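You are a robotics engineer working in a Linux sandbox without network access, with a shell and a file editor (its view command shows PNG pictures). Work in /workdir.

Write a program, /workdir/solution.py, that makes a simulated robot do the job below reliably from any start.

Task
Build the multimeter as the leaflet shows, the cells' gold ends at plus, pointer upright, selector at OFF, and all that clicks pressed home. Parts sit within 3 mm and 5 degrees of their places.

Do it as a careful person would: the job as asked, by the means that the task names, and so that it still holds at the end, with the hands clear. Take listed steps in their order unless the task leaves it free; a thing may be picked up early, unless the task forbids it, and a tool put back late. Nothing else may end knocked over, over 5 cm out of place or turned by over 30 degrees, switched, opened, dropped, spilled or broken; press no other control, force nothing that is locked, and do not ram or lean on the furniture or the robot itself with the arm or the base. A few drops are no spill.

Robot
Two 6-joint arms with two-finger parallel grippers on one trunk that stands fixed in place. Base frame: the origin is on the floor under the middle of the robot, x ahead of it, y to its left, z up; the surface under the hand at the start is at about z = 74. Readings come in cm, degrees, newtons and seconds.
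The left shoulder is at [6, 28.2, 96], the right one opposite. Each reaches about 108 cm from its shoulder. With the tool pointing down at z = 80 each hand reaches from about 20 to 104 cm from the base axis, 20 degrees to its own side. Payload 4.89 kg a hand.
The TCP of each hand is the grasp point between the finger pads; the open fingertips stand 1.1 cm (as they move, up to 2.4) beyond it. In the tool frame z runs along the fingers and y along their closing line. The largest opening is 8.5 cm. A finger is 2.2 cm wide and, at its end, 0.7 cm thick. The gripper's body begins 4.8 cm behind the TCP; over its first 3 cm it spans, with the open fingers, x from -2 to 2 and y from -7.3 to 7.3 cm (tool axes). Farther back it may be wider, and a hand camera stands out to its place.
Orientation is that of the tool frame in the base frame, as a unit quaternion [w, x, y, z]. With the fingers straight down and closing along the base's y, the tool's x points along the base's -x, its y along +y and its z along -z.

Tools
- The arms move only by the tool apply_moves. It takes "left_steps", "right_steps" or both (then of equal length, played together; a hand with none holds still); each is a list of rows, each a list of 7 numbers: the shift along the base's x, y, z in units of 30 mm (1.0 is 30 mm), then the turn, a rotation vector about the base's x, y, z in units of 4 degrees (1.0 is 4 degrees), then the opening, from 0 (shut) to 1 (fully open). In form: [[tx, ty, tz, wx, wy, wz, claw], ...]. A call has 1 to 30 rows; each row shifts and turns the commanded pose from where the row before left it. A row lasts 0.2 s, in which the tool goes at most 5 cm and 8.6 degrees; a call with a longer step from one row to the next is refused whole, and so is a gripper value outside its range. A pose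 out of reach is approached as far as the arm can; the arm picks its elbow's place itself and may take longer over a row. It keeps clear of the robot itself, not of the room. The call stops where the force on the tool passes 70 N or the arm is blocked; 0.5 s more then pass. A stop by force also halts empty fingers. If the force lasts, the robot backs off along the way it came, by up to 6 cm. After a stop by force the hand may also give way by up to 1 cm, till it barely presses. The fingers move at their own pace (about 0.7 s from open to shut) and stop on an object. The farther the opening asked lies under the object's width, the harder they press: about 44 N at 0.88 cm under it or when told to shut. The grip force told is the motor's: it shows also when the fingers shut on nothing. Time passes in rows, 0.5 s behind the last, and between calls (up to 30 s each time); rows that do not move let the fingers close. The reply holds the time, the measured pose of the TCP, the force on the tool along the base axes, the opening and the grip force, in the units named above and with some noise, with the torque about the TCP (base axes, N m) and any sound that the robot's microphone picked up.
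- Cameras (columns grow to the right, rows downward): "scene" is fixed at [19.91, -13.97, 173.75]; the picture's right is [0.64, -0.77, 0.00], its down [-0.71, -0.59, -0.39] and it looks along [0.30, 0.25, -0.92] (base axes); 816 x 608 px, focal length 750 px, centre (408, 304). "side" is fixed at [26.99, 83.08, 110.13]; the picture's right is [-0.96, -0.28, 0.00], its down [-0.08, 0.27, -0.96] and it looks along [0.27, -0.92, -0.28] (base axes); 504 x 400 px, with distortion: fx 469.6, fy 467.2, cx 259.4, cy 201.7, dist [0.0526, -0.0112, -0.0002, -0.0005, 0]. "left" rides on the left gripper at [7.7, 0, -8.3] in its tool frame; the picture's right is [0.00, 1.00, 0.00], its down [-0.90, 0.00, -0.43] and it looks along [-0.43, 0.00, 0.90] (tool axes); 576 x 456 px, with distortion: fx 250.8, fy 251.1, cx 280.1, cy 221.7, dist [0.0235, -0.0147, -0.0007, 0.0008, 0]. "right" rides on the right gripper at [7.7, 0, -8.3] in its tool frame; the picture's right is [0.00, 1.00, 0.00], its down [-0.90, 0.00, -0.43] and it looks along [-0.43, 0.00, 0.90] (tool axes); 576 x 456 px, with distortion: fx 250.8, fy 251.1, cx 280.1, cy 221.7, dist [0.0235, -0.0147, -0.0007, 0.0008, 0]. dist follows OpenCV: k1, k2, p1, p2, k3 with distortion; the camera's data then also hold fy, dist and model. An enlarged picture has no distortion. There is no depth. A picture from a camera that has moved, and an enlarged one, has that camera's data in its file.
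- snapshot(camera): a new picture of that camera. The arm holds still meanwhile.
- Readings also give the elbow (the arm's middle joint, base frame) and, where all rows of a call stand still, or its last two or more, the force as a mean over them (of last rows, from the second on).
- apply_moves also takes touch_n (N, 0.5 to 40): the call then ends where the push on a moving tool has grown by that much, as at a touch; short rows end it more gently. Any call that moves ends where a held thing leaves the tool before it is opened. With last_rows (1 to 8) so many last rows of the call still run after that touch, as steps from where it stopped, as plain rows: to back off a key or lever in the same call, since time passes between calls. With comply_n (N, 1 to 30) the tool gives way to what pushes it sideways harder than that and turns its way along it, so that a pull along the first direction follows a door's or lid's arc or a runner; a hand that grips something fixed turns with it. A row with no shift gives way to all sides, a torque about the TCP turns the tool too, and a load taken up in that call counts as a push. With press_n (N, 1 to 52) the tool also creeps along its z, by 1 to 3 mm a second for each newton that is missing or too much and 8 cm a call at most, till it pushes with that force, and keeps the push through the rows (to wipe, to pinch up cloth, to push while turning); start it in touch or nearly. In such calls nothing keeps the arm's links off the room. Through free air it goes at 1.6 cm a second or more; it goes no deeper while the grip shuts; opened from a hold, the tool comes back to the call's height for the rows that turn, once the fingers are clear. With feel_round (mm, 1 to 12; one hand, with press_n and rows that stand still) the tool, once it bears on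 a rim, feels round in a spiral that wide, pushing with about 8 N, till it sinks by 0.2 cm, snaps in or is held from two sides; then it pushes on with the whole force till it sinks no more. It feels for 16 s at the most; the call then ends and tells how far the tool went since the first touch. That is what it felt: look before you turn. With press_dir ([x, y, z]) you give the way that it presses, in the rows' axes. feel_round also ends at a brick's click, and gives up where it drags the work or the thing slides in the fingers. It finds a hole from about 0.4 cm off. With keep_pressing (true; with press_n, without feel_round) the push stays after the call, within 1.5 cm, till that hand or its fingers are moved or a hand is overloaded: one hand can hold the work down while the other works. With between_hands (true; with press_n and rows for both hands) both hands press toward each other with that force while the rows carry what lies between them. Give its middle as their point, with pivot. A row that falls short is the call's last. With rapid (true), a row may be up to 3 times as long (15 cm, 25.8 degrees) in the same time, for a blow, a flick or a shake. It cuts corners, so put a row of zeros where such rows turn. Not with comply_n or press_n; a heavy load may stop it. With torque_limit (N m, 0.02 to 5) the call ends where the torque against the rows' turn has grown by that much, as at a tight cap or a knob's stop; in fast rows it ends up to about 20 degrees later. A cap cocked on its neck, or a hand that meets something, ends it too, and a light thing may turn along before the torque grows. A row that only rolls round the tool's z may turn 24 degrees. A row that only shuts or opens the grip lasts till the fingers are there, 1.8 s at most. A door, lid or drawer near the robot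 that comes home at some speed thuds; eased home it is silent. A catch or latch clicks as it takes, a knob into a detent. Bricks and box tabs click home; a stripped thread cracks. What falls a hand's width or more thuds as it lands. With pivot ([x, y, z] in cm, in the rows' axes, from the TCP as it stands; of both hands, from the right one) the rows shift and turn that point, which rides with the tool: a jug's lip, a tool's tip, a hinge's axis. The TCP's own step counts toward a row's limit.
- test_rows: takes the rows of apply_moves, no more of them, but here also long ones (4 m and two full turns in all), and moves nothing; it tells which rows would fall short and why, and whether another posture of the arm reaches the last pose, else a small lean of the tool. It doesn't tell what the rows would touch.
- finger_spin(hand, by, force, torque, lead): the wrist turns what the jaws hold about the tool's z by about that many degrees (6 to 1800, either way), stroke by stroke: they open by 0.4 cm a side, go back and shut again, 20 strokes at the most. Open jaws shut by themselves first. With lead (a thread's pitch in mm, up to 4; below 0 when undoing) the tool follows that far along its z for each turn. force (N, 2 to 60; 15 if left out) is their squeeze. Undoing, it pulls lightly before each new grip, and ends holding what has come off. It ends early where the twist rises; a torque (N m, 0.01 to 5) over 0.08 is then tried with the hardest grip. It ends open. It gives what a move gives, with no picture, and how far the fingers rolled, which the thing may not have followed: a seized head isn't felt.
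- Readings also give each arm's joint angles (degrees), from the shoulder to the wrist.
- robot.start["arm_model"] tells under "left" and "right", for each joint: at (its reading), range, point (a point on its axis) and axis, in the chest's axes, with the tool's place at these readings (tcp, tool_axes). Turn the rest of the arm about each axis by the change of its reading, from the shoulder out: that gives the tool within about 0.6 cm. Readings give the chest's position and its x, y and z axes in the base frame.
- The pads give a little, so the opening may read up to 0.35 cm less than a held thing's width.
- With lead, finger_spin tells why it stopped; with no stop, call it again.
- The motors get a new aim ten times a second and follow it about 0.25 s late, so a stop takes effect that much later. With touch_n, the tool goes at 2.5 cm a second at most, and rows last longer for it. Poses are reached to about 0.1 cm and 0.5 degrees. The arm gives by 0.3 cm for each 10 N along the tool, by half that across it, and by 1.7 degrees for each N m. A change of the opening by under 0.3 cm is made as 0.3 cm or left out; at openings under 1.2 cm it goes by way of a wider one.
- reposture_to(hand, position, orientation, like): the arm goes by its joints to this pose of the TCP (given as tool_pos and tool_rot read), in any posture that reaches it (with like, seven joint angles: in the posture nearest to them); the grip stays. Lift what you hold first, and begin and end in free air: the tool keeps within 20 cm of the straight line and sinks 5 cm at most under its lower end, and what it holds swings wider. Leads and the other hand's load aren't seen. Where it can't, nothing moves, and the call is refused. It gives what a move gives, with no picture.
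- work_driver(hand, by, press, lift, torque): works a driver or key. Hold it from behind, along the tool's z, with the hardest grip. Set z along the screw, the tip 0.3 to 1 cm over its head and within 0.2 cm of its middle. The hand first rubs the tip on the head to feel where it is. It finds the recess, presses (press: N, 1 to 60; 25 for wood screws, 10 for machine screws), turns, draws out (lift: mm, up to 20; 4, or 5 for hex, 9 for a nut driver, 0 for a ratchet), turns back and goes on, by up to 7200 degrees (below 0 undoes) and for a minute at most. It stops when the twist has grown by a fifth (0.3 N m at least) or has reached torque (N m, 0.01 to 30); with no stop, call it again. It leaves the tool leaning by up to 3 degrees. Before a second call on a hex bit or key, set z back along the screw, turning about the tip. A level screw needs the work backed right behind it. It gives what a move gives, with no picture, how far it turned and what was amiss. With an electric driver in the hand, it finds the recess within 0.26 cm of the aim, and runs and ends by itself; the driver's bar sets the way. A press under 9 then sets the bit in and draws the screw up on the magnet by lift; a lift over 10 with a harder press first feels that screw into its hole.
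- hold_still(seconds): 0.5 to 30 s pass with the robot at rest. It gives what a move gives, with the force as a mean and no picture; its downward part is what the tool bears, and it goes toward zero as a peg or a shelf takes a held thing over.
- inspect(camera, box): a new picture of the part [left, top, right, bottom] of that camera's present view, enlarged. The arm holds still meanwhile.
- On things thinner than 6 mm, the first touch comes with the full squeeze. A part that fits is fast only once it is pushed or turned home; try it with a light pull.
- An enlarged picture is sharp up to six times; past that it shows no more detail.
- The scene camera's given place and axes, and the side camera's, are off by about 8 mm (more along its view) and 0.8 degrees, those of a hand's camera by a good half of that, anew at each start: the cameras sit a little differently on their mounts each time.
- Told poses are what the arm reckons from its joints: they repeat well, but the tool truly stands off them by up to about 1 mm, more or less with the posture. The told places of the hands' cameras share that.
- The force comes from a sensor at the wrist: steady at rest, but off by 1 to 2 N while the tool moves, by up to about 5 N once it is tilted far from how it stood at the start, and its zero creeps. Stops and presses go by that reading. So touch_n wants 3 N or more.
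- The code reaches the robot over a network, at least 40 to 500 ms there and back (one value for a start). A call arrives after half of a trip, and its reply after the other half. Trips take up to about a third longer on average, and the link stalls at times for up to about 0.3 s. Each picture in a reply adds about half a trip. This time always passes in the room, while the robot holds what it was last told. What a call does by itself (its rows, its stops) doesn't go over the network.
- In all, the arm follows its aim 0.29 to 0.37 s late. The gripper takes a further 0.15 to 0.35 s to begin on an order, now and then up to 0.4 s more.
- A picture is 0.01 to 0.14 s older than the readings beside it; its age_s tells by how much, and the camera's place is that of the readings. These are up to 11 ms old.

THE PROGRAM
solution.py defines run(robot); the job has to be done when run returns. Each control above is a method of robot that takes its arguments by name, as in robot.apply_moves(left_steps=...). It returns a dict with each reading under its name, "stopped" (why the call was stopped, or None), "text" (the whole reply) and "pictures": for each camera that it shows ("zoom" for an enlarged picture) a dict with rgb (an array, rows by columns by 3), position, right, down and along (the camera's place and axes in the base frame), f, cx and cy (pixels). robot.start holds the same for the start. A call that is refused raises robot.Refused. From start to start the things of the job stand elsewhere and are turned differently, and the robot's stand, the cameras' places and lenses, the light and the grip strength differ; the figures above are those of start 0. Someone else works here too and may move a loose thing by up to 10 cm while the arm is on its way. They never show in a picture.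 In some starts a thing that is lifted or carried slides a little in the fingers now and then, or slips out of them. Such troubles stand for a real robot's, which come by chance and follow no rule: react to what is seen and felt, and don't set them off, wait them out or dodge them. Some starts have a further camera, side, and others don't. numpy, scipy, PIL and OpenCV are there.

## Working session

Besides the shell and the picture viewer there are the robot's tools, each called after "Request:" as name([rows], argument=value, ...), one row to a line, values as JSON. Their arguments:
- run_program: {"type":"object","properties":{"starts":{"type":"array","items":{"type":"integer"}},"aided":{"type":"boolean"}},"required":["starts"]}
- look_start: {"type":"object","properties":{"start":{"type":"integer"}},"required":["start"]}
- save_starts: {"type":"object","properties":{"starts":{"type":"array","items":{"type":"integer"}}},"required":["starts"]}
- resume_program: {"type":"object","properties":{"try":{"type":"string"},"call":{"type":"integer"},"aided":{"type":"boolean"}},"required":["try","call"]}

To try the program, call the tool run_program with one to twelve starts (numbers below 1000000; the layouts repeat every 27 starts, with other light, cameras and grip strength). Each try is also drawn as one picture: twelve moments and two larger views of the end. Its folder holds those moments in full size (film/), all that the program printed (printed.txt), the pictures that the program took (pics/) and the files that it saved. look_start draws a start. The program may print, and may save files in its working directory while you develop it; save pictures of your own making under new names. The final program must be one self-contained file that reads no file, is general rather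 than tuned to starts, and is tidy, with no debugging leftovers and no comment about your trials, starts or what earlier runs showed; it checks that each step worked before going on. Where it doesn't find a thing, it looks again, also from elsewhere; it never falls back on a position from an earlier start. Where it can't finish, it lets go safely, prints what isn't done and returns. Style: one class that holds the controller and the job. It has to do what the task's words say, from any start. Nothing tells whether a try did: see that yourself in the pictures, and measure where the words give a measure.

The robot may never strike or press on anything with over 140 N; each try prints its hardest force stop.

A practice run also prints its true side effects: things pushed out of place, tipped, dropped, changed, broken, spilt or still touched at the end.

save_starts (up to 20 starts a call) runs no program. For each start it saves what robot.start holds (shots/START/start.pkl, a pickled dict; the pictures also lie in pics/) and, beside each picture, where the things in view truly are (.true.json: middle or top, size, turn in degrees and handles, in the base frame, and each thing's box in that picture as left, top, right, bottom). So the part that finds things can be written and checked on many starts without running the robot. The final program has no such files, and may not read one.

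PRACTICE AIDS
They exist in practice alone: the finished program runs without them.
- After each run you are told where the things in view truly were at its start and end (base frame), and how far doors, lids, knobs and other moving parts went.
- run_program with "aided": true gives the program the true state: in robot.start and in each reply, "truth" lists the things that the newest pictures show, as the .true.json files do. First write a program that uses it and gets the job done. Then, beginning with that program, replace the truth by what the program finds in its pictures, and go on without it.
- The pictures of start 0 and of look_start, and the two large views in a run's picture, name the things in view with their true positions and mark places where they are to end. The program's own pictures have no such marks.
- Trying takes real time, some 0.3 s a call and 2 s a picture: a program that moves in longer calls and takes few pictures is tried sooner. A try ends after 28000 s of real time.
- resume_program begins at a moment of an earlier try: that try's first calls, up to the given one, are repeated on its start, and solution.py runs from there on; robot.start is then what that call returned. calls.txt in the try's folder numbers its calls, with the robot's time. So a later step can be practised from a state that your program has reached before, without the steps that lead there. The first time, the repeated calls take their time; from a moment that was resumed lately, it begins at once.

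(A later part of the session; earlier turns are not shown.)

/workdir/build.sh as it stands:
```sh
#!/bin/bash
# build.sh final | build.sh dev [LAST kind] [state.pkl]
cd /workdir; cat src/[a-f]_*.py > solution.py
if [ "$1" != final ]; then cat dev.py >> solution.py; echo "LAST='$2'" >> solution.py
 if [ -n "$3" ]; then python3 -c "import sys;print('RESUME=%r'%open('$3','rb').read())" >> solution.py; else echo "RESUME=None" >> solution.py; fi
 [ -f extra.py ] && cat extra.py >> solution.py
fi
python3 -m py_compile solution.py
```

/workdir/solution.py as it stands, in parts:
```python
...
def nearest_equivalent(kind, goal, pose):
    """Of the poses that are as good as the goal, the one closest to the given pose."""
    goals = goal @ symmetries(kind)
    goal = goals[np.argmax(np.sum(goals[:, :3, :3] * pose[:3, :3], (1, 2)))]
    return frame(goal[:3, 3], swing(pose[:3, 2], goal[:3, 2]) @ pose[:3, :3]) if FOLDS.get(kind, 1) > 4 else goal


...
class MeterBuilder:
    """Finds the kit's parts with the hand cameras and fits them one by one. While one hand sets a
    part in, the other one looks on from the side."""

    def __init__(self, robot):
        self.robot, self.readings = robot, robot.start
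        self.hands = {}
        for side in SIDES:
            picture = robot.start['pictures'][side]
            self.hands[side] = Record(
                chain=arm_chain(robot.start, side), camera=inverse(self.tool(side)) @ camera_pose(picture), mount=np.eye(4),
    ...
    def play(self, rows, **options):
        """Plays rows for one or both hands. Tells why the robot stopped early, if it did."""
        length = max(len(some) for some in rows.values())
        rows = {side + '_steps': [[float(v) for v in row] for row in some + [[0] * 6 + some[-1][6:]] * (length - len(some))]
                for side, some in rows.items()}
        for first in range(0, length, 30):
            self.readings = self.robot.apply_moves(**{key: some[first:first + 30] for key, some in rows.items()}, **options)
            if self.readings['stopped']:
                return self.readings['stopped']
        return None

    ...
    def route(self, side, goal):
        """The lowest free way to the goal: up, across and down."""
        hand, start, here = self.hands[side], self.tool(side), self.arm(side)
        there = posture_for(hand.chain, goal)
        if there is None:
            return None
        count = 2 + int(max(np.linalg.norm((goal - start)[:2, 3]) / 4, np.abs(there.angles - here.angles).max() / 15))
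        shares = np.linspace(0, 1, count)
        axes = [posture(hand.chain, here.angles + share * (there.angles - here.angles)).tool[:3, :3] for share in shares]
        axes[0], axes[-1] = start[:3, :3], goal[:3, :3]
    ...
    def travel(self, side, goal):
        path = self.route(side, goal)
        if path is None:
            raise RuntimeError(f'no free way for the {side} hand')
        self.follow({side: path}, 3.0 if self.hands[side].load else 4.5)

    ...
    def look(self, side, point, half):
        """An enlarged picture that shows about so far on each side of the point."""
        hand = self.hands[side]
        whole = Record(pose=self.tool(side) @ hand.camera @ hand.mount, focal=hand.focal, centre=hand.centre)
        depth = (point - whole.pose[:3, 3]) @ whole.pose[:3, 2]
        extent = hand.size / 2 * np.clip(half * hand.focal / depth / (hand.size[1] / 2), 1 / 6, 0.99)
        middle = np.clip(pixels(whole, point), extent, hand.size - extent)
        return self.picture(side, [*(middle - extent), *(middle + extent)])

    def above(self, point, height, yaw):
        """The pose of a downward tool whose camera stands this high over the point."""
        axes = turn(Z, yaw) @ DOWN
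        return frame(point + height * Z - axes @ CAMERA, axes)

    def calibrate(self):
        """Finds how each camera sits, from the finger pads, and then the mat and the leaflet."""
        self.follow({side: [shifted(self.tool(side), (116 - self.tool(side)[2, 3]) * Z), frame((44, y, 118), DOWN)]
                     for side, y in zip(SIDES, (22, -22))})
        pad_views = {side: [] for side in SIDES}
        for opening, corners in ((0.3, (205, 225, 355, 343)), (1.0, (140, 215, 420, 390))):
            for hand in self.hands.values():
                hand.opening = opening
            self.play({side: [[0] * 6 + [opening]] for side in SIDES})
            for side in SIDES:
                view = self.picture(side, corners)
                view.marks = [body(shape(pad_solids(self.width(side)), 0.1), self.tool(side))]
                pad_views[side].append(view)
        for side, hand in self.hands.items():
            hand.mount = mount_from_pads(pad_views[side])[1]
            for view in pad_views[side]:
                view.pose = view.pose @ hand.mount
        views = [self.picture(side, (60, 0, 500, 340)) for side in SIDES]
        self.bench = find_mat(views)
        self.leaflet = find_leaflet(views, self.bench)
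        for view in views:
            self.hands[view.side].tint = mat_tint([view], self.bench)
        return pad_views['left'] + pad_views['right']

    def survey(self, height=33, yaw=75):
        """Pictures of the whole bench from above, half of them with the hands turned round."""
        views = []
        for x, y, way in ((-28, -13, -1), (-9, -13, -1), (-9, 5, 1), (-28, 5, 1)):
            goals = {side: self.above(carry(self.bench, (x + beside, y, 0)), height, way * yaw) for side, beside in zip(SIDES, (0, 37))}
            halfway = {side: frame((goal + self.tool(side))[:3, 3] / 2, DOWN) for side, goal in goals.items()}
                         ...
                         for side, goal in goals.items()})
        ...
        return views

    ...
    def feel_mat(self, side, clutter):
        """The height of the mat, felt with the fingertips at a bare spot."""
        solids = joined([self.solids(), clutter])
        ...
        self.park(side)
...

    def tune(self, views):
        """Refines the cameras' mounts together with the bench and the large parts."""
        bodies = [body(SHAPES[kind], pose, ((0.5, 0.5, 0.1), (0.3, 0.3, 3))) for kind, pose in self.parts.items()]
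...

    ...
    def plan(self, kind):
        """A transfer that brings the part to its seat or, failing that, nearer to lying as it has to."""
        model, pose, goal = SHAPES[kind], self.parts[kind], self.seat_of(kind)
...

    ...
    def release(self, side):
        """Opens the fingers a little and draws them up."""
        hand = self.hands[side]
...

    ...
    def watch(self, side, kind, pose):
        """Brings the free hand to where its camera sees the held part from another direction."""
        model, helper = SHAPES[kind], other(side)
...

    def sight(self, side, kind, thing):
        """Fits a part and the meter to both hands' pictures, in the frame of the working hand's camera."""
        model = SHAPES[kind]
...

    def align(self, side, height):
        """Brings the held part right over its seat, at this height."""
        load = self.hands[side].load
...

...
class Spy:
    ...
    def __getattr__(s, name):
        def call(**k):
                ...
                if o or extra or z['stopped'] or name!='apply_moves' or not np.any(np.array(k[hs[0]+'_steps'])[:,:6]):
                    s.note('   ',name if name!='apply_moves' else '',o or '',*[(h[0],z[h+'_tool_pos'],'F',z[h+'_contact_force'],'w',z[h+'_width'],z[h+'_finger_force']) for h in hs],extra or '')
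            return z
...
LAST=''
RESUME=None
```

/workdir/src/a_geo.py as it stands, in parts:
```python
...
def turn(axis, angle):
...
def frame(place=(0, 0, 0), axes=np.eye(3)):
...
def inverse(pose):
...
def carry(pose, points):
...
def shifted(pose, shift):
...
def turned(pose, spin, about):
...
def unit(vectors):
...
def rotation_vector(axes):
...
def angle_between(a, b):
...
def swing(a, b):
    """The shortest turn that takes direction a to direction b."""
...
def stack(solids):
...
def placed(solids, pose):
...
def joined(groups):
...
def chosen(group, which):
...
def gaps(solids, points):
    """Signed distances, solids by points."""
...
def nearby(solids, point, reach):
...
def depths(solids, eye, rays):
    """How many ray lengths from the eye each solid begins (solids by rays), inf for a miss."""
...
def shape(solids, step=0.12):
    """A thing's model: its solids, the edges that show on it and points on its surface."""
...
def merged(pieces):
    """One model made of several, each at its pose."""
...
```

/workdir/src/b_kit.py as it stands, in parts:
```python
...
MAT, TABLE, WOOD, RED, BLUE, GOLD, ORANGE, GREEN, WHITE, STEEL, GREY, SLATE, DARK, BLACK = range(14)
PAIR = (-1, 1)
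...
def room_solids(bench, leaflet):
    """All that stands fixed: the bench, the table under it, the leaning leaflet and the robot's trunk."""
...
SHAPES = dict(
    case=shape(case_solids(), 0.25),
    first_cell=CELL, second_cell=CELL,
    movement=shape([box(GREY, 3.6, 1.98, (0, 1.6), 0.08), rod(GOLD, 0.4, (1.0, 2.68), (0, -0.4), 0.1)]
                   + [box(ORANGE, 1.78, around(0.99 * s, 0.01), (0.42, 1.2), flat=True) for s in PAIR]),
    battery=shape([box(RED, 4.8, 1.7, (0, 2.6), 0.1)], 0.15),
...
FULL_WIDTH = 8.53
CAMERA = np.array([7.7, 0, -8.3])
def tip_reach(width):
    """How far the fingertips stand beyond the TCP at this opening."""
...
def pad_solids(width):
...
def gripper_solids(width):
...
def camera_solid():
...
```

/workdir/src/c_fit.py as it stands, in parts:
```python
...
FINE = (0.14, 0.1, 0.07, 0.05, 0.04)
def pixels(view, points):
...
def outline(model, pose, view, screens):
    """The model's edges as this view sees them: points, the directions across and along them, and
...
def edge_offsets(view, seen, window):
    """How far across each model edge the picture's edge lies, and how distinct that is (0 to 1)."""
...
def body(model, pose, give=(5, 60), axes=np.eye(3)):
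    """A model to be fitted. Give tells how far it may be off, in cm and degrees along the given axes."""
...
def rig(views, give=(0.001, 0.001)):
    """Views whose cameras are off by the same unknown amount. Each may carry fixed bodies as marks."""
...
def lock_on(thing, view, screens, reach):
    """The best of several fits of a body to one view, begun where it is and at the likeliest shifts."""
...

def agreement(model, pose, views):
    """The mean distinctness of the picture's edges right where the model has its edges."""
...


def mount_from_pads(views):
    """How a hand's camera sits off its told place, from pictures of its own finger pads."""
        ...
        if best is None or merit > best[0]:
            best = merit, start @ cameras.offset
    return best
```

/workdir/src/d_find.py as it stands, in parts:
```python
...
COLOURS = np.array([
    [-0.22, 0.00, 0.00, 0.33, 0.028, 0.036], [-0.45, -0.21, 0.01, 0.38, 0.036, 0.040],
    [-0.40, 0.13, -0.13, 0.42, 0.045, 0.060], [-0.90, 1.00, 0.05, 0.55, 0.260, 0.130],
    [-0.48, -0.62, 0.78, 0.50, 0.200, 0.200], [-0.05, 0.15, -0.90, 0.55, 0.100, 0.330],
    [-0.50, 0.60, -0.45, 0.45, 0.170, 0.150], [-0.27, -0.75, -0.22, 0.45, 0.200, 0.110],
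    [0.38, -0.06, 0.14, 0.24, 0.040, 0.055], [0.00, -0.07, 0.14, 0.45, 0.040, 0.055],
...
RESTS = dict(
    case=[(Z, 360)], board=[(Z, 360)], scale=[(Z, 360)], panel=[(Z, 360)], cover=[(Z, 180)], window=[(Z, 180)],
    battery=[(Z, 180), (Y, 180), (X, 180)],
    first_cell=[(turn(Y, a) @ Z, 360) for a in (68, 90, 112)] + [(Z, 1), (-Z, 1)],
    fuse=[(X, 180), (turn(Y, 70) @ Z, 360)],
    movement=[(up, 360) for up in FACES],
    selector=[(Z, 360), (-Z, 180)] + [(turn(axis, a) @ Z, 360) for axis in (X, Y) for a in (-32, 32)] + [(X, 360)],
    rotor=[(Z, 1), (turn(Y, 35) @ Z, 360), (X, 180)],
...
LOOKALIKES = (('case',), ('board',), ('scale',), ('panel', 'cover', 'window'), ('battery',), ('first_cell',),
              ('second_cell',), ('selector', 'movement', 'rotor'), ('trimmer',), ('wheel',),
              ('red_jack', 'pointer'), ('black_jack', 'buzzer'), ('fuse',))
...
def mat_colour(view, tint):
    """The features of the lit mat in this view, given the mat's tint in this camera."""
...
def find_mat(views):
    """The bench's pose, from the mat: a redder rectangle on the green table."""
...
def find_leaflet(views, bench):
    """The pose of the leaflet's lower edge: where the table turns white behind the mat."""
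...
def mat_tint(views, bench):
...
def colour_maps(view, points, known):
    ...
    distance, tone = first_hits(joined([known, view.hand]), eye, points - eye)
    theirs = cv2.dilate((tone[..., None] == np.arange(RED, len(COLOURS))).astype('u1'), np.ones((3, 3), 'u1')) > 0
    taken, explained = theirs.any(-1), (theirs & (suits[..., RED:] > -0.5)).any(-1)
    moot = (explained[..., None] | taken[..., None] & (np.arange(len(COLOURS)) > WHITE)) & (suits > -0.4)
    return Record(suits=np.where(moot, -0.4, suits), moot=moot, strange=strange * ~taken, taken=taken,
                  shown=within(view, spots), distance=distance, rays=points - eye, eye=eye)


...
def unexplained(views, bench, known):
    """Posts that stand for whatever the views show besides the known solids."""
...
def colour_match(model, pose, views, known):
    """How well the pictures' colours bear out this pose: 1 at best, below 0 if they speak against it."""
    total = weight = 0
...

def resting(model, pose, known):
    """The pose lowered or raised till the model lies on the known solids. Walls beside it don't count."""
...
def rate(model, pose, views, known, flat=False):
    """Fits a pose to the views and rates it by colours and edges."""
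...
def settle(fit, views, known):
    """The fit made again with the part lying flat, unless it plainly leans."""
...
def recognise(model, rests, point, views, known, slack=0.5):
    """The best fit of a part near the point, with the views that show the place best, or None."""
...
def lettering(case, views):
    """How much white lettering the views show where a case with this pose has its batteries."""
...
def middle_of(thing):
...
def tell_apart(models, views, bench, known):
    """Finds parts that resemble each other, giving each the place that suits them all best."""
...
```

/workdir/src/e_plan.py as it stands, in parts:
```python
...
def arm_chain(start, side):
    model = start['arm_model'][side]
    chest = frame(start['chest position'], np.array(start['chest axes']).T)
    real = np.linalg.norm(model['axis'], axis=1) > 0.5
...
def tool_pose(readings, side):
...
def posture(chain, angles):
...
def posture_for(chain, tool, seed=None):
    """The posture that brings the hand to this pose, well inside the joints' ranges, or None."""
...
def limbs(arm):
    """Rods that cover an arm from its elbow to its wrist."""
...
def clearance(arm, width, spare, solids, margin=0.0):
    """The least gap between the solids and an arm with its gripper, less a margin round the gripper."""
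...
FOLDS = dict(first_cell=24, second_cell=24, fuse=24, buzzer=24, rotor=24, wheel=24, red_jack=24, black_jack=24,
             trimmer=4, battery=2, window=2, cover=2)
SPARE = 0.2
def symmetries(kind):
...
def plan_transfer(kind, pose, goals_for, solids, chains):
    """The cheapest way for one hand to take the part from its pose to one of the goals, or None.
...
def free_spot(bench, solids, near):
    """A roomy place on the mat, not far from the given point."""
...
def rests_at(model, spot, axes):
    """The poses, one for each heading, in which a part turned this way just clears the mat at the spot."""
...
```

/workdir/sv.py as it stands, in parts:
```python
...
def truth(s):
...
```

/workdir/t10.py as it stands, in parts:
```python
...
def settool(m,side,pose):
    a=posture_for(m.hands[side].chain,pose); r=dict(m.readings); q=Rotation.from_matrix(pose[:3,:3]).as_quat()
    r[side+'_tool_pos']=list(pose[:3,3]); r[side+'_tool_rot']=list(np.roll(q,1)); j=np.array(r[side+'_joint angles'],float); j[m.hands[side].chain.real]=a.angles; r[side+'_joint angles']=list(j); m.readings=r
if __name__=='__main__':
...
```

```bash
cd /workdir; pkill -f t3.py; python3 - <<'E'
s=open('src/d_find.py').read()
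old=s[s.index('    theirs = cv2.dilate('):s.index('    return Record(suits=np.where(moot')]
new='''    theirs = cv2.dilate((tone[..., None] == np.arange(RED, len(COLOURS))).astype('u1'), np.ones((3, 3), 'u1')) > 0
    taken, explained = theirs.any(-1), np.where(theirs, suits[..., RED:], -1).max(-1, keepdims=True)
    moot = taken[..., None] & (suits > -0.4) & ((suits < explained + 0.5) | (np.arange(len(COLOURS)) > WHITE))
'''
s=s.replace(old,new)
open('src/d_find.py','w').write(s)
E
export OMP_NUM_THREADS=1; (python3 t3.py $(seq 0 2 26) > v/t3a.txt 2>&1 &) ; (python3 t3.py $(seq 1 2 26) > v/t3b.txt 2>&1 &) ; sleep 1
cat > src/f_job.py <<'E'


# ---------------------------------------------------------------- the job

def seat(place, entry, engaged, top, straddle=0.0, closing=Y, axes=np.eye(3), clicks=True):
    """A part's place in the case. It first meets the meter at the height entry over that, and has
    found its way in below the height engaged. It is pressed at top, the fingers apart by straddle."""
    return Record(pose=frame(place, axes), entry=entry, engaged=engaged, top=np.add(place, top),
                  straddle=straddle, closing=closing, clicks=clicks)


ALONG_X = turn(Y, 90)
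# The leaflet's steps, in order.
SEATS = dict(
    first_cell=seat((-2.68, -6.85, 1.42), 1.3, 0.6, (0, 0, 0.72), axes=ALONG_X),
    second_cell=seat((2.72, -6.85, 1.42), 1.3, 0.6, (0, 0, 0.72), axes=ALONG_X),
    movement=seat((0, 4.6, 0.4), 0.55, 0.4, (0, 0, 1.6), 1.3, X),
    battery=seat((0, -4.5, 0.4), 0.65, 0.45, (0, 0, 2.6)),
    board=seat((0, 0, 1.2), 0.75, 0.52, (-0.3, 0, 0.31), 1.3),
    trimmer=seat((2.7, 0, 1.5), 0.4, 0.28, (0, 0, 2.98)),
    buzzer=seat((-3.1, -1.0, 1.5), 0.4, 0.28, (0, 0, 1.4)),
    fuse=seat((-3.45, 1.2, 2.2), 0.4, 0.5, (0, 0, 0.28), axes=ALONG_X),
    rotor=seat((-0.3, 0, 1.5), 3.0, 2.5, (0, 0, 1.2), 1.3),
    scale=seat((0, 5.6, 2.2), 0.9, 0.45, (0, 0.7, 0.25)),
    pointer=seat((0, 4.2, 2.45), 0.65, 0.45, (0, 0, 0.9)),
    panel=seat((0, 0, 0.4), 4.1, 0.4, (0, 0, 3.2), 2.0),
    window=seat((0, 5.55, 0.4), 3.3, 0.4, (0, 0, 4.38), 4.3),
    cover=seat((0, -5.55, 0.4), 3.3, 0.4, (0, 0, 4.3)),
    red_jack=seat((4.6, 1.3, 2.9), 0.7, 0.5, (0, 0, 1.9)),
    black_jack=seat((4.6, -1.3, 2.9), 0.7, 0.5, (0, 0, 1.9)),
    wheel=seat((2.7, 0, 3.6), 0.9, 0.6, (0, 0, 1.4)),
    selector=seat((-0.3, 0, 3.6), 0.9, 0.6, (0, 0, 2.12)))
SIDES = ('left', 'right')
DOWN = turn(Y, 180)


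def other(side):
    return SIDES[side == 'left']


def rows_along(start, poses, opening, pace):
    rows = []
    for pose in poses:
        shift, spin = pose[:3, 3] - start[:3, 3], rotation_vector(pose[:3, :3] @ start[:3, :3].T)
        count = int(np.ceil(max(np.linalg.norm(shift) / pace, np.linalg.norm(spin) / 8, 0.1)))
        rows += [[*(shift / 3 / count), *(spin / 4 / count), opening]] * count
        start = pose
    return rows


def camera_pose(picture):
    axes = np.array([picture[key] for key in ('right', 'down', 'along')]).T
    return frame(picture['position'], Rotation.from_matrix(axes).as_matrix())


def over(point, height, yaw=0):
    """The pose of a downward tool whose camera stands this high over the point."""
    axes = turn(Z, yaw) @ DOWN
    return frame(point + height * Z - axes @ CAMERA, axes)


def upright(pose, height):
    return frame((*pose[:2, 3], height), swing(pose[:3, 2], Z) @ pose[:3, :3])


def nearest_equivalent(kind, goal, pose):
    """Of the poses that are as good as the goal, the one closest to the given pose."""
    goals = goal @ symmetries(kind)
    goal = goals[np.argmax(np.sum(goals[:, :3, :3] * pose[:3, :3], (1, 2)))]
    if FOLDS.get(kind, 1) > 4:
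        return shifted(turned(pose, swing(pose[:3, 2], goal[:3, 2]), pose[:3, 3]), (goal - pose)[:3, 3])
    return goal


def drawn_back(tool, width, kind, pose):
    """The tool moved up, with the pads sliding past the part, till the fingertips are clear of it."""
    way = Z - tool[2, 1] * tool[:3, 1]
    rise = carry(pose, SHAPES[kind].skin)[:, 2].max() + 1.7 - carry(tool, tip_reach(width) * Z)[2]
    return shifted(tool, rise / way[2] * way)


class MeterBuilder:
    """Finds the kit's parts with the hand cameras and fits them one by one. While one hand sets a
    part in, the other one looks on from the side. A step that goes wrong raises a RuntimeError."""

    def __init__(self, robot):
        self.robot, self.readings = robot, robot.start
        self.hands = {}
        for side in SIDES:
            picture = robot.start['pictures'][side]
            self.hands[side] = Record(
                chain=arm_chain(robot.start, side), camera=inverse(self.tool(side)) @ camera_pose(picture),
                mount=np.eye(4), focal=picture['f'], centre=np.array([picture['cx'], picture['cy']]),
                size=np.array(picture['rgb'].shape[1::-1]), tint=None, opening=1.0, load=None)
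        self.bench = self.leaflet = None
        self.models, self.parts, self.seated, self.clicked = dict(SHAPES), {}, [], False

    # ------------------------------------------------------------ readings and what is known of the room

    def tool(self, side):
        return tool_pose(self.readings, side)

    def width(self, side):
        return float(np.clip(self.readings[side + '_width'], 0, FULL_WIDTH))

    def gripping(self, side):
        return self.readings[side + '_finger_force'] > 6

    def held_pose(self, side):
        return self.tool(side) @ inverse(self.hands[side].load.hold)

    def arm(self, side):
        chain = self.hands[side].chain
        return posture(chain, np.array(self.readings[side + '_joint angles'])[chain.real])

    def gripper(self, side):
        return placed(stack(gripper_solids(self.width(side))), self.tool(side))

    def arm_solids(self, side):
        return joined([self.gripper(side), placed(stack([camera_solid()]), self.tool(side)), limbs(self.arm(side))])

    def solids(self, *without):
        return joined([room_solids(self.bench, self.leaflet)] + [
            placed(self.models[kind].solids, pose) for kind, pose in self.parts.items() if kind not in without])

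    def middle(self, kind):
        return carry(self.parts[kind], self.models[kind].middle)

    def side_of(self, point):
        return SIDES[int(carry(inverse(self.bench), point)[0] > 0)]

    def seat_of(self, kind):
        return self.parts['case'] @ SEATS[kind].pose

    def misfit(self, kind, pose):
        """How far a part with this pose is from sitting in its place."""
        goal = nearest_equivalent(kind, self.seat_of(kind), pose)
        shift, spin = (pose - goal)[:3, 3], rotation_vector(pose[:3, :3] @ goal[:3, :3].T)
        return Record(aside=np.linalg.norm(shift[:2]), height=shift[2], lean=np.linalg.norm(spin[:2]), yaw=abs(spin[2]))

    # ------------------------------------------------------------ moving

    def play(self, rows, **options):
        """Plays rows for one or both hands. Tells why the robot stopped early, if it did."""
        length = max(len(some) for some in rows.values())
        steps = {side + '_steps': np.array(some + [[0] * 6 + some[-1][6:]] * (length - len(some)), float).tolist()
                 for side, some in rows.items()}
        for first in range(0, length, 30):
            self.readings = self.robot.apply_moves(**{key: some[first:first + 30] for key, some in steps.items()}, **options)
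            self.clicked |= any(sound in line for line in self.readings['text'].splitlines()
                                if line.startswith('heard') for sound in ('snap', 'click'))
            if any(self.hands[side].load and not self.gripping(side) for side in rows):
                raise RuntimeError('the part left the fingers')
            if self.readings['stopped']:
                return self.readings['stopped']
        return None

    def follow(self, paths, pace=4.5):
        stop = self.play({side: rows_along(self.tool(side), poses, self.hands[side].opening, pace)
                          for side, poses in paths.items()})
        if stop:
            raise RuntimeError(stop)

    def rise(self, side, height):
        self.follow({side: [shifted(self.tool(side), height * Z)]}, 0.6)

    def stay(self, side, rows=1, **options):
        self.play({side: [[0] * 6 + [self.hands[side].opening]] * rows}, **options)

    def set_width(self, side, width):
        self.hands[side].opening = float(np.clip(width / FULL_WIDTH, 0, 1))
        self.stay(side)

    def push(self, side, force, **options):
        self.stay(side, 5, press_n=force, press_dir=[0, 0, -1], **options)

    def lower(self, side, goal, gentle=0.0):
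        """Goes straight down to the goal, the last stretch slowly, and tells how far short it stopped.
        Only a second stop at the same place shows for sure that something is in the way."""
        opening, short = self.hands[side].opening, np.inf
        while True:
            back = (self.tool(side) - goal)[:3, 3]
            brink = shifted(goal, unit(back) * min(gentle, np.linalg.norm(back)))
            rows = rows_along(self.tool(side), [brink], opening, 0.5) + rows_along(brink, [goal], opening, 0.1)
            if not self.play({side: rows}, touch_n=5):
                return 0.0
            before, short = short, (self.tool(side) - goal)[2, 3]
            if before - short < 0.08:
                return short

    def route(self, side, goal):
        """The lowest free way to the goal: up, across and down."""
        hand, start, here = self.hands[side], self.tool(side), self.arm(side)
        there = posture_for(hand.chain, goal)
        if there is None:
            return None
        count = 2 + int(max(np.linalg.norm((goal - start)[:2, 3]) / 3, np.abs(there.angles - here.angles).max() / 15))
        shares = np.linspace(0, 1, count)
        headings = [posture(hand.chain, here.angles + share * (there.angles - here.angles)).tool[:3, :3] for share in shares]
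        headings[0], headings[-1] = start[:3, :3], goal[:3, :3]
        partner = self.arm_solids(other(side))
        solids = joined([self.solids(hand.load and hand.load.kind), partner])
        solids, width = chosen(solids, ~solids.flat), (self.width(side) + hand.opening * FULL_WIDTH) / 2
        cargo = carry(inverse(hand.load.hold), SHAPES[hand.load.kind].skin[::3]) if hand.load else np.zeros((1, 3))

        def free(poses, solids):
            arm = here
            for pose in poses:
                arm = posture_for(hand.chain, pose, arm.angles)
                if not arm or clearance(arm, width, 0, solids, 0.9) < 0 or gaps(solids, carry(pose, cargo)).min() < 0.9:
                    return False
            return True

        for rise in (0, 1, 2, 3.5, 5.5, 8, 12, 17, 23):
            height = max(start[2, 3], goal[2, 3]) + rise
            across = [frame((*(start + share * (goal - start))[:2, 3], height), axes) for share, axes in zip(shares, headings)]
            legs = [[shifted(end, lift * Z) for lift in np.arange(4, height - end[2, 3], 4)] for end in (start, goal)]
            if free(across, solids) and all(free(leg, partner) for leg in legs):
                return across[:1] + across + across[-1:] + [goal]
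        return None

    def travel(self, side, goals):
        """Moves a hand to the first of the goals to which there is a free way, and tells which that is."""
        for goal in goals:
            path = self.route(side, goal)
            if path:
                self.follow({side: path}, 2.0 if self.hands[side].load else 4.5)
                return goal
        raise RuntimeError(f'no free way for the {side} hand')

    def park(self, side):
        places = [frame(carry(self.bench, (x * PAIR[side == 'right'], -5, z)), DOWN) for x, z in ((42, 27), (36, 36))]
        if all(np.linalg.norm((self.tool(side) - place)[:3, 3]) > 2 for place in places):
            self.travel(side, places)

    # ------------------------------------------------------------ looking

    def picture(self, side, corners):
        hand = self.hands[side]
        shot = self.robot.inspect(camera=side, box=[int(round(v)) for v in corners])['pictures']['zoom']
        view = Record(side=side, pose=camera_pose(shot) @ hand.mount, focal=shot['f'], centre=np.array([shot['cx'], shot['cy']]),
                      image=cv2.GaussianBlur(shot['rgb'].astype('f4'), (0, 0), 0.8),
                      hand=joined([self.gripper(side), self.arm_solids(other(side))]))
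        if hand.tint is not None:
            view.white = mat_colour(view, hand.tint)
        return view

    def look(self, side, point, half):
        """An enlarged picture that shows about so far on each side of the point."""
        hand = self.hands[side]
        whole = Record(pose=self.tool(side) @ hand.camera @ hand.mount, focal=hand.focal, centre=hand.centre)
        depth = (point - whole.pose[:3, 3]) @ whole.pose[:3, 2]
        extent = hand.size / 2 * np.clip(half * hand.focal / depth / (hand.size[1] / 2), 1 / 6, 0.99)
        middle = np.clip(pixels(whole, point), extent, hand.size - extent)
        return self.picture(side, [*(middle - extent), *(middle + extent)])

    def look_twice(self, kind, half):
        """Pictures of a part's place from straight above and from the side where most of it shows."""
        point, skin = self.middle(kind), carry(self.parts[kind], self.models[kind].skin[::5])
        side, screens = self.side_of(point), nearby(self.solids(kind), point, half + 6)
        self.park(other(side))
        self.hands[side].opening = 1.0

        def hidden(shift):
            eye = point + shift + 20 * Z
            return round(8 * np.mean(depths(screens, eye, skin + 0.2 * Z - eye).min(0) < 1))

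        outward = PAIR[side == 'left'] * Y
        self.travel(side, [over(point + shift, 20) for shift in sorted((12 * outward, -12 * outward, -11 * X), key=hidden)])
        aslant = self.look(side, point, half)
        self.travel(side, [over(point, height, yaw) for height in (20, 25) for yaw in (0, 50, -50)])
        return [self.look(side, point, half), aslant]

    def survey(self, height=33, yaw=75):
        """Pictures of the whole bench from above, half of them with the hands turned round."""
        views = []
        for x, y, way in ((-28, -13, -1), (-9, -13, -1), (-9, 5, 1), (-28, 5, 1)):
            paths = {}
            for side, beside in zip(SIDES, (0, 37)):
                goal = over(carry(self.bench, (x + beside, y, 0)), height, way * yaw)
                turning = np.trace(goal[:3, :3] @ self.tool(side)[:3, :3].T) < 1
                paths[side] = [frame((goal + self.tool(side))[:3, 3] / 2, DOWN)] * bool(turning) + [goal]
            self.follow(paths)
            views += [self.picture(side, (148, 0, 412, 208)) for side in SIDES]
        return views

    # ------------------------------------------------------------ getting to know the bench

    def calibrate(self):
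        """Finds how each camera sits, from the finger pads, and then the mat and the leaflet."""
        self.follow({side: [shifted(self.tool(side), (116 - self.tool(side)[2, 3]) * Z), frame((44, y, 118), DOWN)]
                     for side, y in zip(SIDES, (22, -22))})
        pad_views = {side: [] for side in SIDES}
        for opening, corners in ((0.3, (205, 225, 355, 343)), (1.0, (140, 215, 420, 390))):
            self.play({side: [[0] * 6 + [opening]] for side in SIDES})
            for side in SIDES:
                view = self.picture(side, corners)
                view.marks = [body(shape(pad_solids(self.width(side)), 0.1), self.tool(side))]
                pad_views[side].append(view)
        for side, hand in self.hands.items():
            hand.mount = mount_from_pads(pad_views[side])
            for view in pad_views[side]:
                view.pose = view.pose @ hand.mount
        views = [self.picture(side, (60, 0, 500, 340)) for side in SIDES]
        self.bench = find_mat(views)
        self.leaflet = find_leaflet(views, self.bench)
        for view in views:
            self.hands[view.side].tint = mat_tint([view], self.bench)
        return pad_views['left'] + pad_views['right']

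    def identify(self, views, groups):
        """Finds those parts of these groups whose places aren't known."""
        for kinds in groups:
            models = {kind: self.models[kind] for kind in kinds if kind not in [*self.parts, *self.seated]}
            for kind, fit in tell_apart(models, views, self.bench, self.solids()).items() if models else ():
                self.parts[kind] = fit.pose
                if kind == 'case' and not self.seated:
                    self.parts[kind] = max((fit.pose, fit.pose @ frame(axes=turn(Z, 180))), key=lambda pose: lettering(pose, views))

    def feel_mat(self, side, clutter):
        """The height of the mat, felt with the fingertips at a bare spot."""
        spot = free_spot(self.bench, joined([self.solids(), clutter]), carry(self.bench, (20 * PAIR[side == 'right'], -5, 0)))
        self.hands[side].opening = 0.15
        self.travel(side, [frame(spot + 5 * Z, DOWN)])
        self.lower(side, frame(spot + (tip_reach(self.width(side)) - 0.8) * Z, DOWN), 1.6)
        height = self.tool(side)[2, 3] - tip_reach(self.width(side))
        self.park(side)
        return height

    def tune(self, views):
        """Refines the cameras' mounts together with the bench and the large parts."""
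        bodies = [body(self.models[kind], pose, ((0.5, 0.5, 0.1), (0.3, 0.3, 3))) for kind, pose in self.parts.items()]
        bodies.append(body(SHAPES['bench'], self.bench, ((0.5, 0.5, 0.002), (0.01, 0.01, 1))))
        rigs = {side: rig([view for view in views if view.side == side], (0.3, 0.6)) for side in SIDES}
        adjust(bodies, list(rigs.values()), (0.4, 0.3) + FINE)
        self.bench = upright(bodies[-1].pose, self.bench[2, 3])
        self.parts = {kind: thing.pose for kind, thing in zip(self.parts, bodies)}
        for side, hand in self.hands.items():
            hand.mount = hand.mount @ rigs[side].offset
        for view in views:
            view.pose = view.pose @ rigs[view.side].offset

    def get_ready(self):
        pad_views = self.calibrate()
        views = self.survey()
        bench = body(SHAPES['bench'], self.bench, ((1, 1, 0.05), (0.05, 0.05, 2)))
        adjust([bench], [rig(views)], (0.8, 0.5, 0.3, 0.2))
        self.bench = bench.pose
        self.identify(views, LOOKALIKES[:4])
        clutter = unexplained(views, self.bench, self.solids())
        self.park('right')
        self.bench = upright(self.bench, np.mean([self.feel_mat(side, clutter) for side in SIDES]))
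        if 'case' in self.parts:
            self.parts['case'] = upright(self.parts['case'], self.bench[2, 3])
        self.tune(views + pad_views)
        self.identify(views, LOOKALIKES)

    # ------------------------------------------------------------ finding a part

    def take_stock(self, height, yaw):
        """Surveys the bench anew, and seeks all that is no longer where it was."""
        for side in SIDES:
            self.hands[side].opening = 1.0
            self.park(side)
        views = self.survey(height, yaw)
        for kind, pose in list(self.parts.items()):
            fit = rate(self.models[kind], pose, views, self.solids(kind))
            if fit.merit < 0.55:
                del self.parts[kind]
            elif np.linalg.norm(middle_of(fit) - self.middle(kind)) > 0.2:
                self.parts[kind] = fit.pose
        self.identify(views, LOOKALIKES)

    def look_closely(self, kind, slack):
        """Seeks a part within so far of its supposed place. Gives the pictures if it is there."""
        model, point = self.models[kind], self.middle(kind)
        views, known = self.look_twice(kind, model.radius + 3 + slack), self.solids(kind)
        fits = [rate(model, self.parts[kind], views, known), recognise(model, RESTS[kind], point, views, known, slack)]
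        fit = right_way_round(settle(max(filter(None, fits), key=lambda fit: fit.merit), views, known), views, known)
        if fit.merit < 0.45:
            return None
        self.parts[kind] = fit.pose
        self.refit_neighbours(kind, views)
        return views

    def refit_neighbours(self, kind, views):
        point, reach = self.middle(kind), self.models[kind].radius + 2.5
        for name, pose in self.parts.items():
            if name not in (kind, 'case') and len(nearby(placed(self.models[name].solids, pose), point, reach).half):
                fit = body(self.models[name], pose, ((0.2, 0.2, 0.05), (0.1, 0.1, 2)))
                adjust([fit], [rig(views)], (0.2,) + FINE, nearby(self.solids(name), point, reach + 6))
                if fit.match > 0.5 and fit.count > 60:
                    self.parts[name] = fit.pose

    def locate(self, kind):
        """Makes sure of a part's pose with close pictures, searching ever more widely for it."""
        for stock, slack in ((None, 0.5), (None, 4), ((33, 75), 0.5), ((40, 105), 0.5)):
            if stock:
                self.parts.pop(kind, None)
                self.take_stock(*stock)
            views = kind in self.parts and 'case' in self.parts and self.look_closely(kind, slack)
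            if views:
                return views
        raise RuntimeError('the part was not found')

    # ------------------------------------------------------------ taking a part and putting it down

    def plan(self, kind):
        """A transfer that brings the part to its seat or, failing that, nearer to lying as it has to."""
        model, pose, goal = SHAPES[kind], self.parts[kind], self.seat_of(kind)
        solids, chains = self.solids(kind), {side: hand.chain for side, hand in self.hands.items()}
        up, pinned = goal[2, :3], kind.endswith('jack')
        tilt = min(angle_between(same[2, :3], up) for same in pose @ symmetries(kind))

        def seats(_):
            lifts = [lift for lift in (0, 0.15, 0.3) if lift < SEATS[kind].entry - 0.15]
            poses = np.array([shifted(same, lift * Z) for lift in lifts for same in goal @ symmetries(kind)])
            return poses, np.repeat(2 * np.array(lifts), len(poses) // len(lifts)), 2.0

        def rests(grasp):
            closing, stand = grasp.axes[:, 1], swing(up, Z)
            ways = [(stand @ turn(closing, a), 0.012 * abs(a)) for a in (0, -12, 12, -24, 24) if not pinned]
            ways += [(stand @ turn(closing, a), 1.5) for a in (-105, -90, 90, 105) if tilt > 110 or pinned]
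            ways += [(swing(pose[2, :3], Z), 3.0)] * (not pinned)
            poses = np.array([rests_at(model, spot, axes) for axes, _ in ways])
            return poses.reshape(-1, 4, 4), np.repeat([cost for _, cost in ways], poses.shape[1]), 1.0

        plan = plan_transfer(kind, pose, seats, solids, chains) if tilt < 55 or pinned else None
        if plan:
            return Record(**vars(plan), final=True)
        spot = free_spot(self.bench, solids, self.middle(kind))
        plan = plan_transfer(kind, pose, rests, solids, chains)
        if plan is None:
            raise RuntimeError('no grip was found')
        return Record(**vars(plan), final=False)

    def pick(self, kind, plan, views):
        side, model, hand = plan.side, SHAPES[kind], self.hands[plan.side]
        screens = nearby(self.solids(kind), self.middle(kind), model.radius + 16)
        spare = next((spare for spare in (0.6, 0.45, 0.3)
                      if clearance(plan.take.arm, plan.width, spare, screens) > min(plan.take.gap, 0.25) - 0.05), SPARE)
        self.park(other(side))
        hand.opening = (plan.width + 2 * spare) / FULL_WIDTH
        self.travel(side, [drawn_back(plan.take.part @ plan.hold, plan.width, kind, plan.take.part)])
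        view = self.look(side, self.middle(kind), model.radius + 1.5)
        thing, still_there = (body(model, plan.take.part, ((0.2, 0.2, 0.1), (1, 1, 5))) for _ in range(2))
        adjust([still_there], [rig([view])], FINE, screens)
        if still_there.count > 25 and still_there.match < 0.3:
            raise RuntimeError('the part is not where it was')
        adjust([thing], [rig([view])] + [rig([earlier], (0.03, 0.1)) for earlier in views], FINE, screens)
        self.parts[kind], goal = thing.pose, thing.pose @ plan.hold
        self.follow({side: [drawn_back(goal, plan.width, kind, thing.pose)]})
        short = self.lower(side, goal, 0.6)
        if short > 0.3:
            raise RuntimeError('something is in the way of the fingers')
        if short:
            self.rise(side, 0.12)
        self.set_width(side, plan.width - 0.4)
        if not self.gripping(side) or abs(self.width(side) - plan.width + 0.05) > 0.3:
            raise RuntimeError('the fingers did not close on the part')
        missed = (inverse(goal) @ self.tool(side))[:3, 3] * (1, 0, 1)
        hand.load = Record(kind=kind, hold=plan.hold @ frame(missed), width=plan.width, origin=thing.pose)
        self.rise(side, 2.0)

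    def release(self, side):
        """Opens the fingers a little and draws them up."""
        hand, load = self.hands[side], self.hands[side].load
        self.parts[load.kind], hand.load = self.held_pose(side), None
        self.set_width(side, load.width + 2 * SPARE)
        self.follow({side: [drawn_back(self.tool(side), load.width, load.kind, self.parts[load.kind])]}, 0.6)

    def put_down(self, side, pose):
        goal = pose @ self.hands[side].load.hold
        self.travel(side, [shifted(goal, 2 * Z)])
        self.lower(side, shifted(goal, -0.1 * Z), 0.6)
        self.release(side)

    # ------------------------------------------------------------ setting a part in

    def watch(self, side, kind):
        """Brings the free hand to where its camera sees the held part from another direction."""
        model, helper, pose = SHAPES[kind], other(side), self.held_pose(side)
        point, outward = carry(pose, model.middle), PAIR[helper == 'left']
        first = unit(carry(self.tool(side), CAMERA) - point)
        screens = joined([self.solids(kind), self.arm_solids(side)])
        screens = chosen(screens, ~screens.flat)

        def worth(way):
            eye = Record(pose=frame(point + 33 * way, swing(Z, -way)), focal=1, centre=np.full(2, 50), image=np.zeros((99, 99)))
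            shown = len(outline(model, pose, eye, screens).points) / len(model.edges.core)
            return (shown + 0.02) * np.linalg.norm(np.cross(way, first))

        def stances():
            ways = [turn(Z, bearing * outward) @ turn(Y, -slope) @ X for bearing in range(20, 141, 15) for slope in (28, 40, 55)]
            for way, roll in itertools.product(sorted(ways, key=worth, reverse=True), (0, 60, -60, 110, -110)):
                sideways = unit(np.cross(Z, way))
                axes = np.array([np.cross(sideways, -way), sideways, -way]).T @ turn(Z, roll)
                arm = posture_for(self.hands[helper].chain, frame(point + 33 * way - axes @ CAMERA, axes))
                if arm and clearance(arm, FULL_WIDTH, 0, screens) > 3:
                    yield arm.tool

        self.hands[helper].opening = 1.0
        self.travel(helper, stances())

    def sight(self, side, kind, thing):
        """Fits a part and the meter to both hands' pictures, in the frame of the working hand's camera."""
        views = [self.look(hand, middle_of(thing), thing.model.radius + 2.5) for hand in (side, other(side))]
        meter = body(self.models['case'], upright(self.parts['case'], self.bench[2, 3]), ((0.3, 0.3, 0.05), (0.1, 0.1, 1)))
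        meter, thing = fit_together(meter, thing, views)
        if meter.match < 0.3:
            del self.parts['case']
            raise RuntimeError('the case is not where it was')
        self.parts['case'] = meter.pose
        if thing.match < 0.25:
            raise RuntimeError('the part is not where it should be')
        return thing.pose, views

    def align(self, side, height):
        """Brings the held part right over its seat, at this height."""
        load = self.hands[side].load
        for _ in range(5):
            tool, model = self.tool(side), SHAPES[load.kind]
            pose = self.sight(side, load.kind, body(model, self.held_pose(side), ((0.2, 0.1, 0.2), (1.5, 6, 1.5)), tool[:3, :3]))[0]
            load.hold = inverse(pose) @ tool
            goal = nearest_equivalent(load.kind, self.seat_of(load.kind), pose)
            self.follow({side: [shifted(goal, height * Z) @ load.hold]}, 0.5)
            if np.linalg.norm((carry(goal, model.skin) - carry(pose, model.skin))[:, :2], axis=1).max() < 0.08:
                break
        return goal

    def insert(self, kind, plan):
        """Sets the held part into its seat and lets go. Gives pictures of how it then sits."""
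        side, load, place = plan.side, self.hands[plan.side].load, SEATS[kind]
        goal = nearest_equivalent(kind, self.seat_of(kind), plan.put.part)
        lift = (plan.put.part - goal)[2, 3]
        self.travel(side, [shifted(goal, (place.entry + 2.2) * Z) @ load.hold])
        if self.lower(side, shifted(goal, (place.entry + 0.6) * Z) @ load.hold):
            self.rise(side, 0.6)
        self.watch(side, kind)
        for attempt in range(4):
            goal = self.align(side, place.entry + 0.3)
            if self.lower(side, shifted(goal, (lift - 0.1) * Z) @ load.hold, min(place.entry + 0.3, 1.2)):
                self.push(side, 10, **(dict(feel_round=1 + attempt) if attempt else {}))
            height = self.misfit(kind, self.held_pose(side)).height
            if height < max(place.engaged, lift + 0.1):
                break
            self.rise(side, place.entry + 0.5 - height)
        else:
            raise RuntimeError('the part does not go in')
        self.release(side)
        self.parts[kind], views = self.sight(side, kind, body(SHAPES[kind], self.parts[kind], (0.3, 5)))
        return views

    def engaged(self, kind):
        off = self.misfit(kind, self.parts[kind])
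        indicates = kind in ('pointer', 'selector')
        return off.aside < 0.3 and off.height < SEATS[kind].engaged + 0.15 and off.lean < 15 and off.yaw < (3 if indicates else 10)

    def press_home(self, kind, side):
        """Presses on the part with the fingertips, harder and harder till it clicks."""
        place, case = SEATS[kind], self.parts['case']
        spot = carry(case, place.top) + tip_reach(place.straddle) * Z
        rise = carry(self.parts[kind], SHAPES[kind].skin)[:, 2].max() + 1.3 - carry(case, place.top)[2]
        headings = [upright(case, 0)[:3, :3] @ swing(Y, place.closing) @ turn(Z, yaw) @ DOWN for yaw in (0, 180)]
        headings.sort(key=lambda axes: -np.sum(axes * self.tool(side)[:3, :3]))
        self.set_width(side, place.straddle)
        goal = shifted(self.travel(side, [frame(spot + rise * Z, axes) for axes in headings]), -rise * Z)
        self.lower(side, shifted(goal, -0.4 * Z), 1.0)
        for force in (14, 26, 38, 50):
            self.push(side, force)
            if self.clicked or not place.clicks:
                break
        height = (self.tool(side) - goal)[2, 3]
        self.follow({side: [shifted(goal, rise * Z)]}, 0.6)
        if abs(height) > 0.25:
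            raise RuntimeError('the part does not go home')

    # ------------------------------------------------------------ the steps

    def fit(self, kind):
        views = self.locate(kind)
        side = self.side_of(self.middle(kind))
        for _ in range(5):
            if self.engaged(kind):
                break
            plan = self.plan(kind)
            side, self.clicked = plan.side, False
            self.pick(kind, plan, views)
            if plan.final:
                views = self.insert(kind, plan)
            else:
                self.put_down(side, plan.put.part)
                views = self.locate(kind)
        if not self.engaged(kind):
            raise RuntimeError('the part does not stay in its seat')
        self.press_home(kind, side)
        self.seated.append(kind)
        del self.parts[kind]
        self.models['case'] = merged([(self.models['case'], np.eye(4)), (SHAPES[kind], SEATS[kind].pose)])

    def let_go(self, side):
        """After a mishap: puts back what the hand still holds, and lifts the hand clear."""
        hand, load = self.hands[side], self.hands[side].load
        if load and self.gripping(side):
            self.rise(side, 2.0)
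            self.park(other(side))
            self.put_down(side, load.origin)
        elif load:
            self.parts[load.kind] = resting(SHAPES[load.kind], self.held_pose(side), self.solids(load.kind))
            hand.load = None
        elif self.gripping(side):
            self.set_width(side, self.width(side) + 2 * SPARE)
        if self.tool(side)[2, 3] < self.bench[2, 3] + 12:
            self.rise(side, 4.0)

    def clear_hands(self):
        for side in sorted(SIDES, key=lambda side: not self.hands[side].load):
            self.let_go(side)

    def succeeds(self, step, tries):
        """Tries a step, clearing the hands before each new try."""
        for attempt in range(tries):
            try:
                if attempt:
                    self.clear_hands()
                step()
                return True
            except (RuntimeError, self.robot.Refused) as trouble:
                self.trouble = trouble
        return False

    def withdraw(self):
        self.clear_hands()
        for side in SIDES:
            self.park(side)

    def build(self):
        self.get_ready()
        for kind in SEATS:
            if not self.succeeds(functools.partial(self.fit, kind), 7):
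                print(f'Not done, because {self.trouble}:', ', '.join(name for name in SEATS if name not in self.seated))
                break
        self.succeeds(self.withdraw, 3)


def run(robot):
    MeterBuilder(robot).build()
E
python3 - <<'E'
s=open('/workdir/src/c_fit.py').read()
s=s.replace('''def agreement(''','''def fit_together(base, thing, views):
    """Fits a base and a thing on or over it to two cameras' views, the second of which may be a little off."""
    def attempt(base, thing, views, windows):
        bodies = [Record(**vars(base)), Record(**vars(thing))]
        adjust(bodies, [rig(views[:1]), rig(views[1:], (0.1, 0.3))], windows)
        return bodies

    plain = attempt(base, thing, views, (0.2,) + FINE)
    cover = placed(chosen(thing.model.solids, ~thing.model.solids.flat), thing.pose)
    first, second = (lock_on(base, view, cover, 0.6) for view in views)
    change = first.pose @ inverse(second.pose)
    views = [views[0], Record(**{**vars(views[1]), 'pose': change @ views[1].pose})]
    under = placed(chosen(base.model.solids, ~base.model.solids.flat), first.pose)
    tries = [attempt(first, lock_on(thing, view, under, 0.8), views, FINE) for view in views]
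    return max([plain] + tries, key=lambda bodies: sum(one.match for one in bodies) + 0.03 * (bodies is plain))


def agreement(''')
s=s.replace("            best = merit, start @ cameras.offset\n    return best","            best = merit, start @ cameras.offset\n    return best[1]")
open('/workdir/src/c_fit.py','w').write(s)
E
cat > dev.py <<'E'

# ================================================================ development only
import pickle, time, traceback, re
np.set_printoptions(precision=2, suppress=True, linewidth=200)
NAMES={'meter case':'case','block battery':'battery','switch rotor':'rotor','scale plate':'scale','round cell':'cell','battery cover':'cover','range board':'board','meter fuse':'fuse','buzzer':'buzzer','zero trimmer':'trimmer','range panel':'panel','range selector':'selector','zero wheel':'wheel','red jack':'red_jack','black jack':'black_jack'}
class Spy:
    def __init__(s, r): s.r=r; s.start=r.start; s.Refused=r.Refused; s.n=0; s.truth={}; s.log=open('log.txt','w'); s.last=None
    def note(s,*a): print('#%d'%s.n,*a,file=s.log,flush=True)
    def __getattr__(s, name):
        def call(**k):
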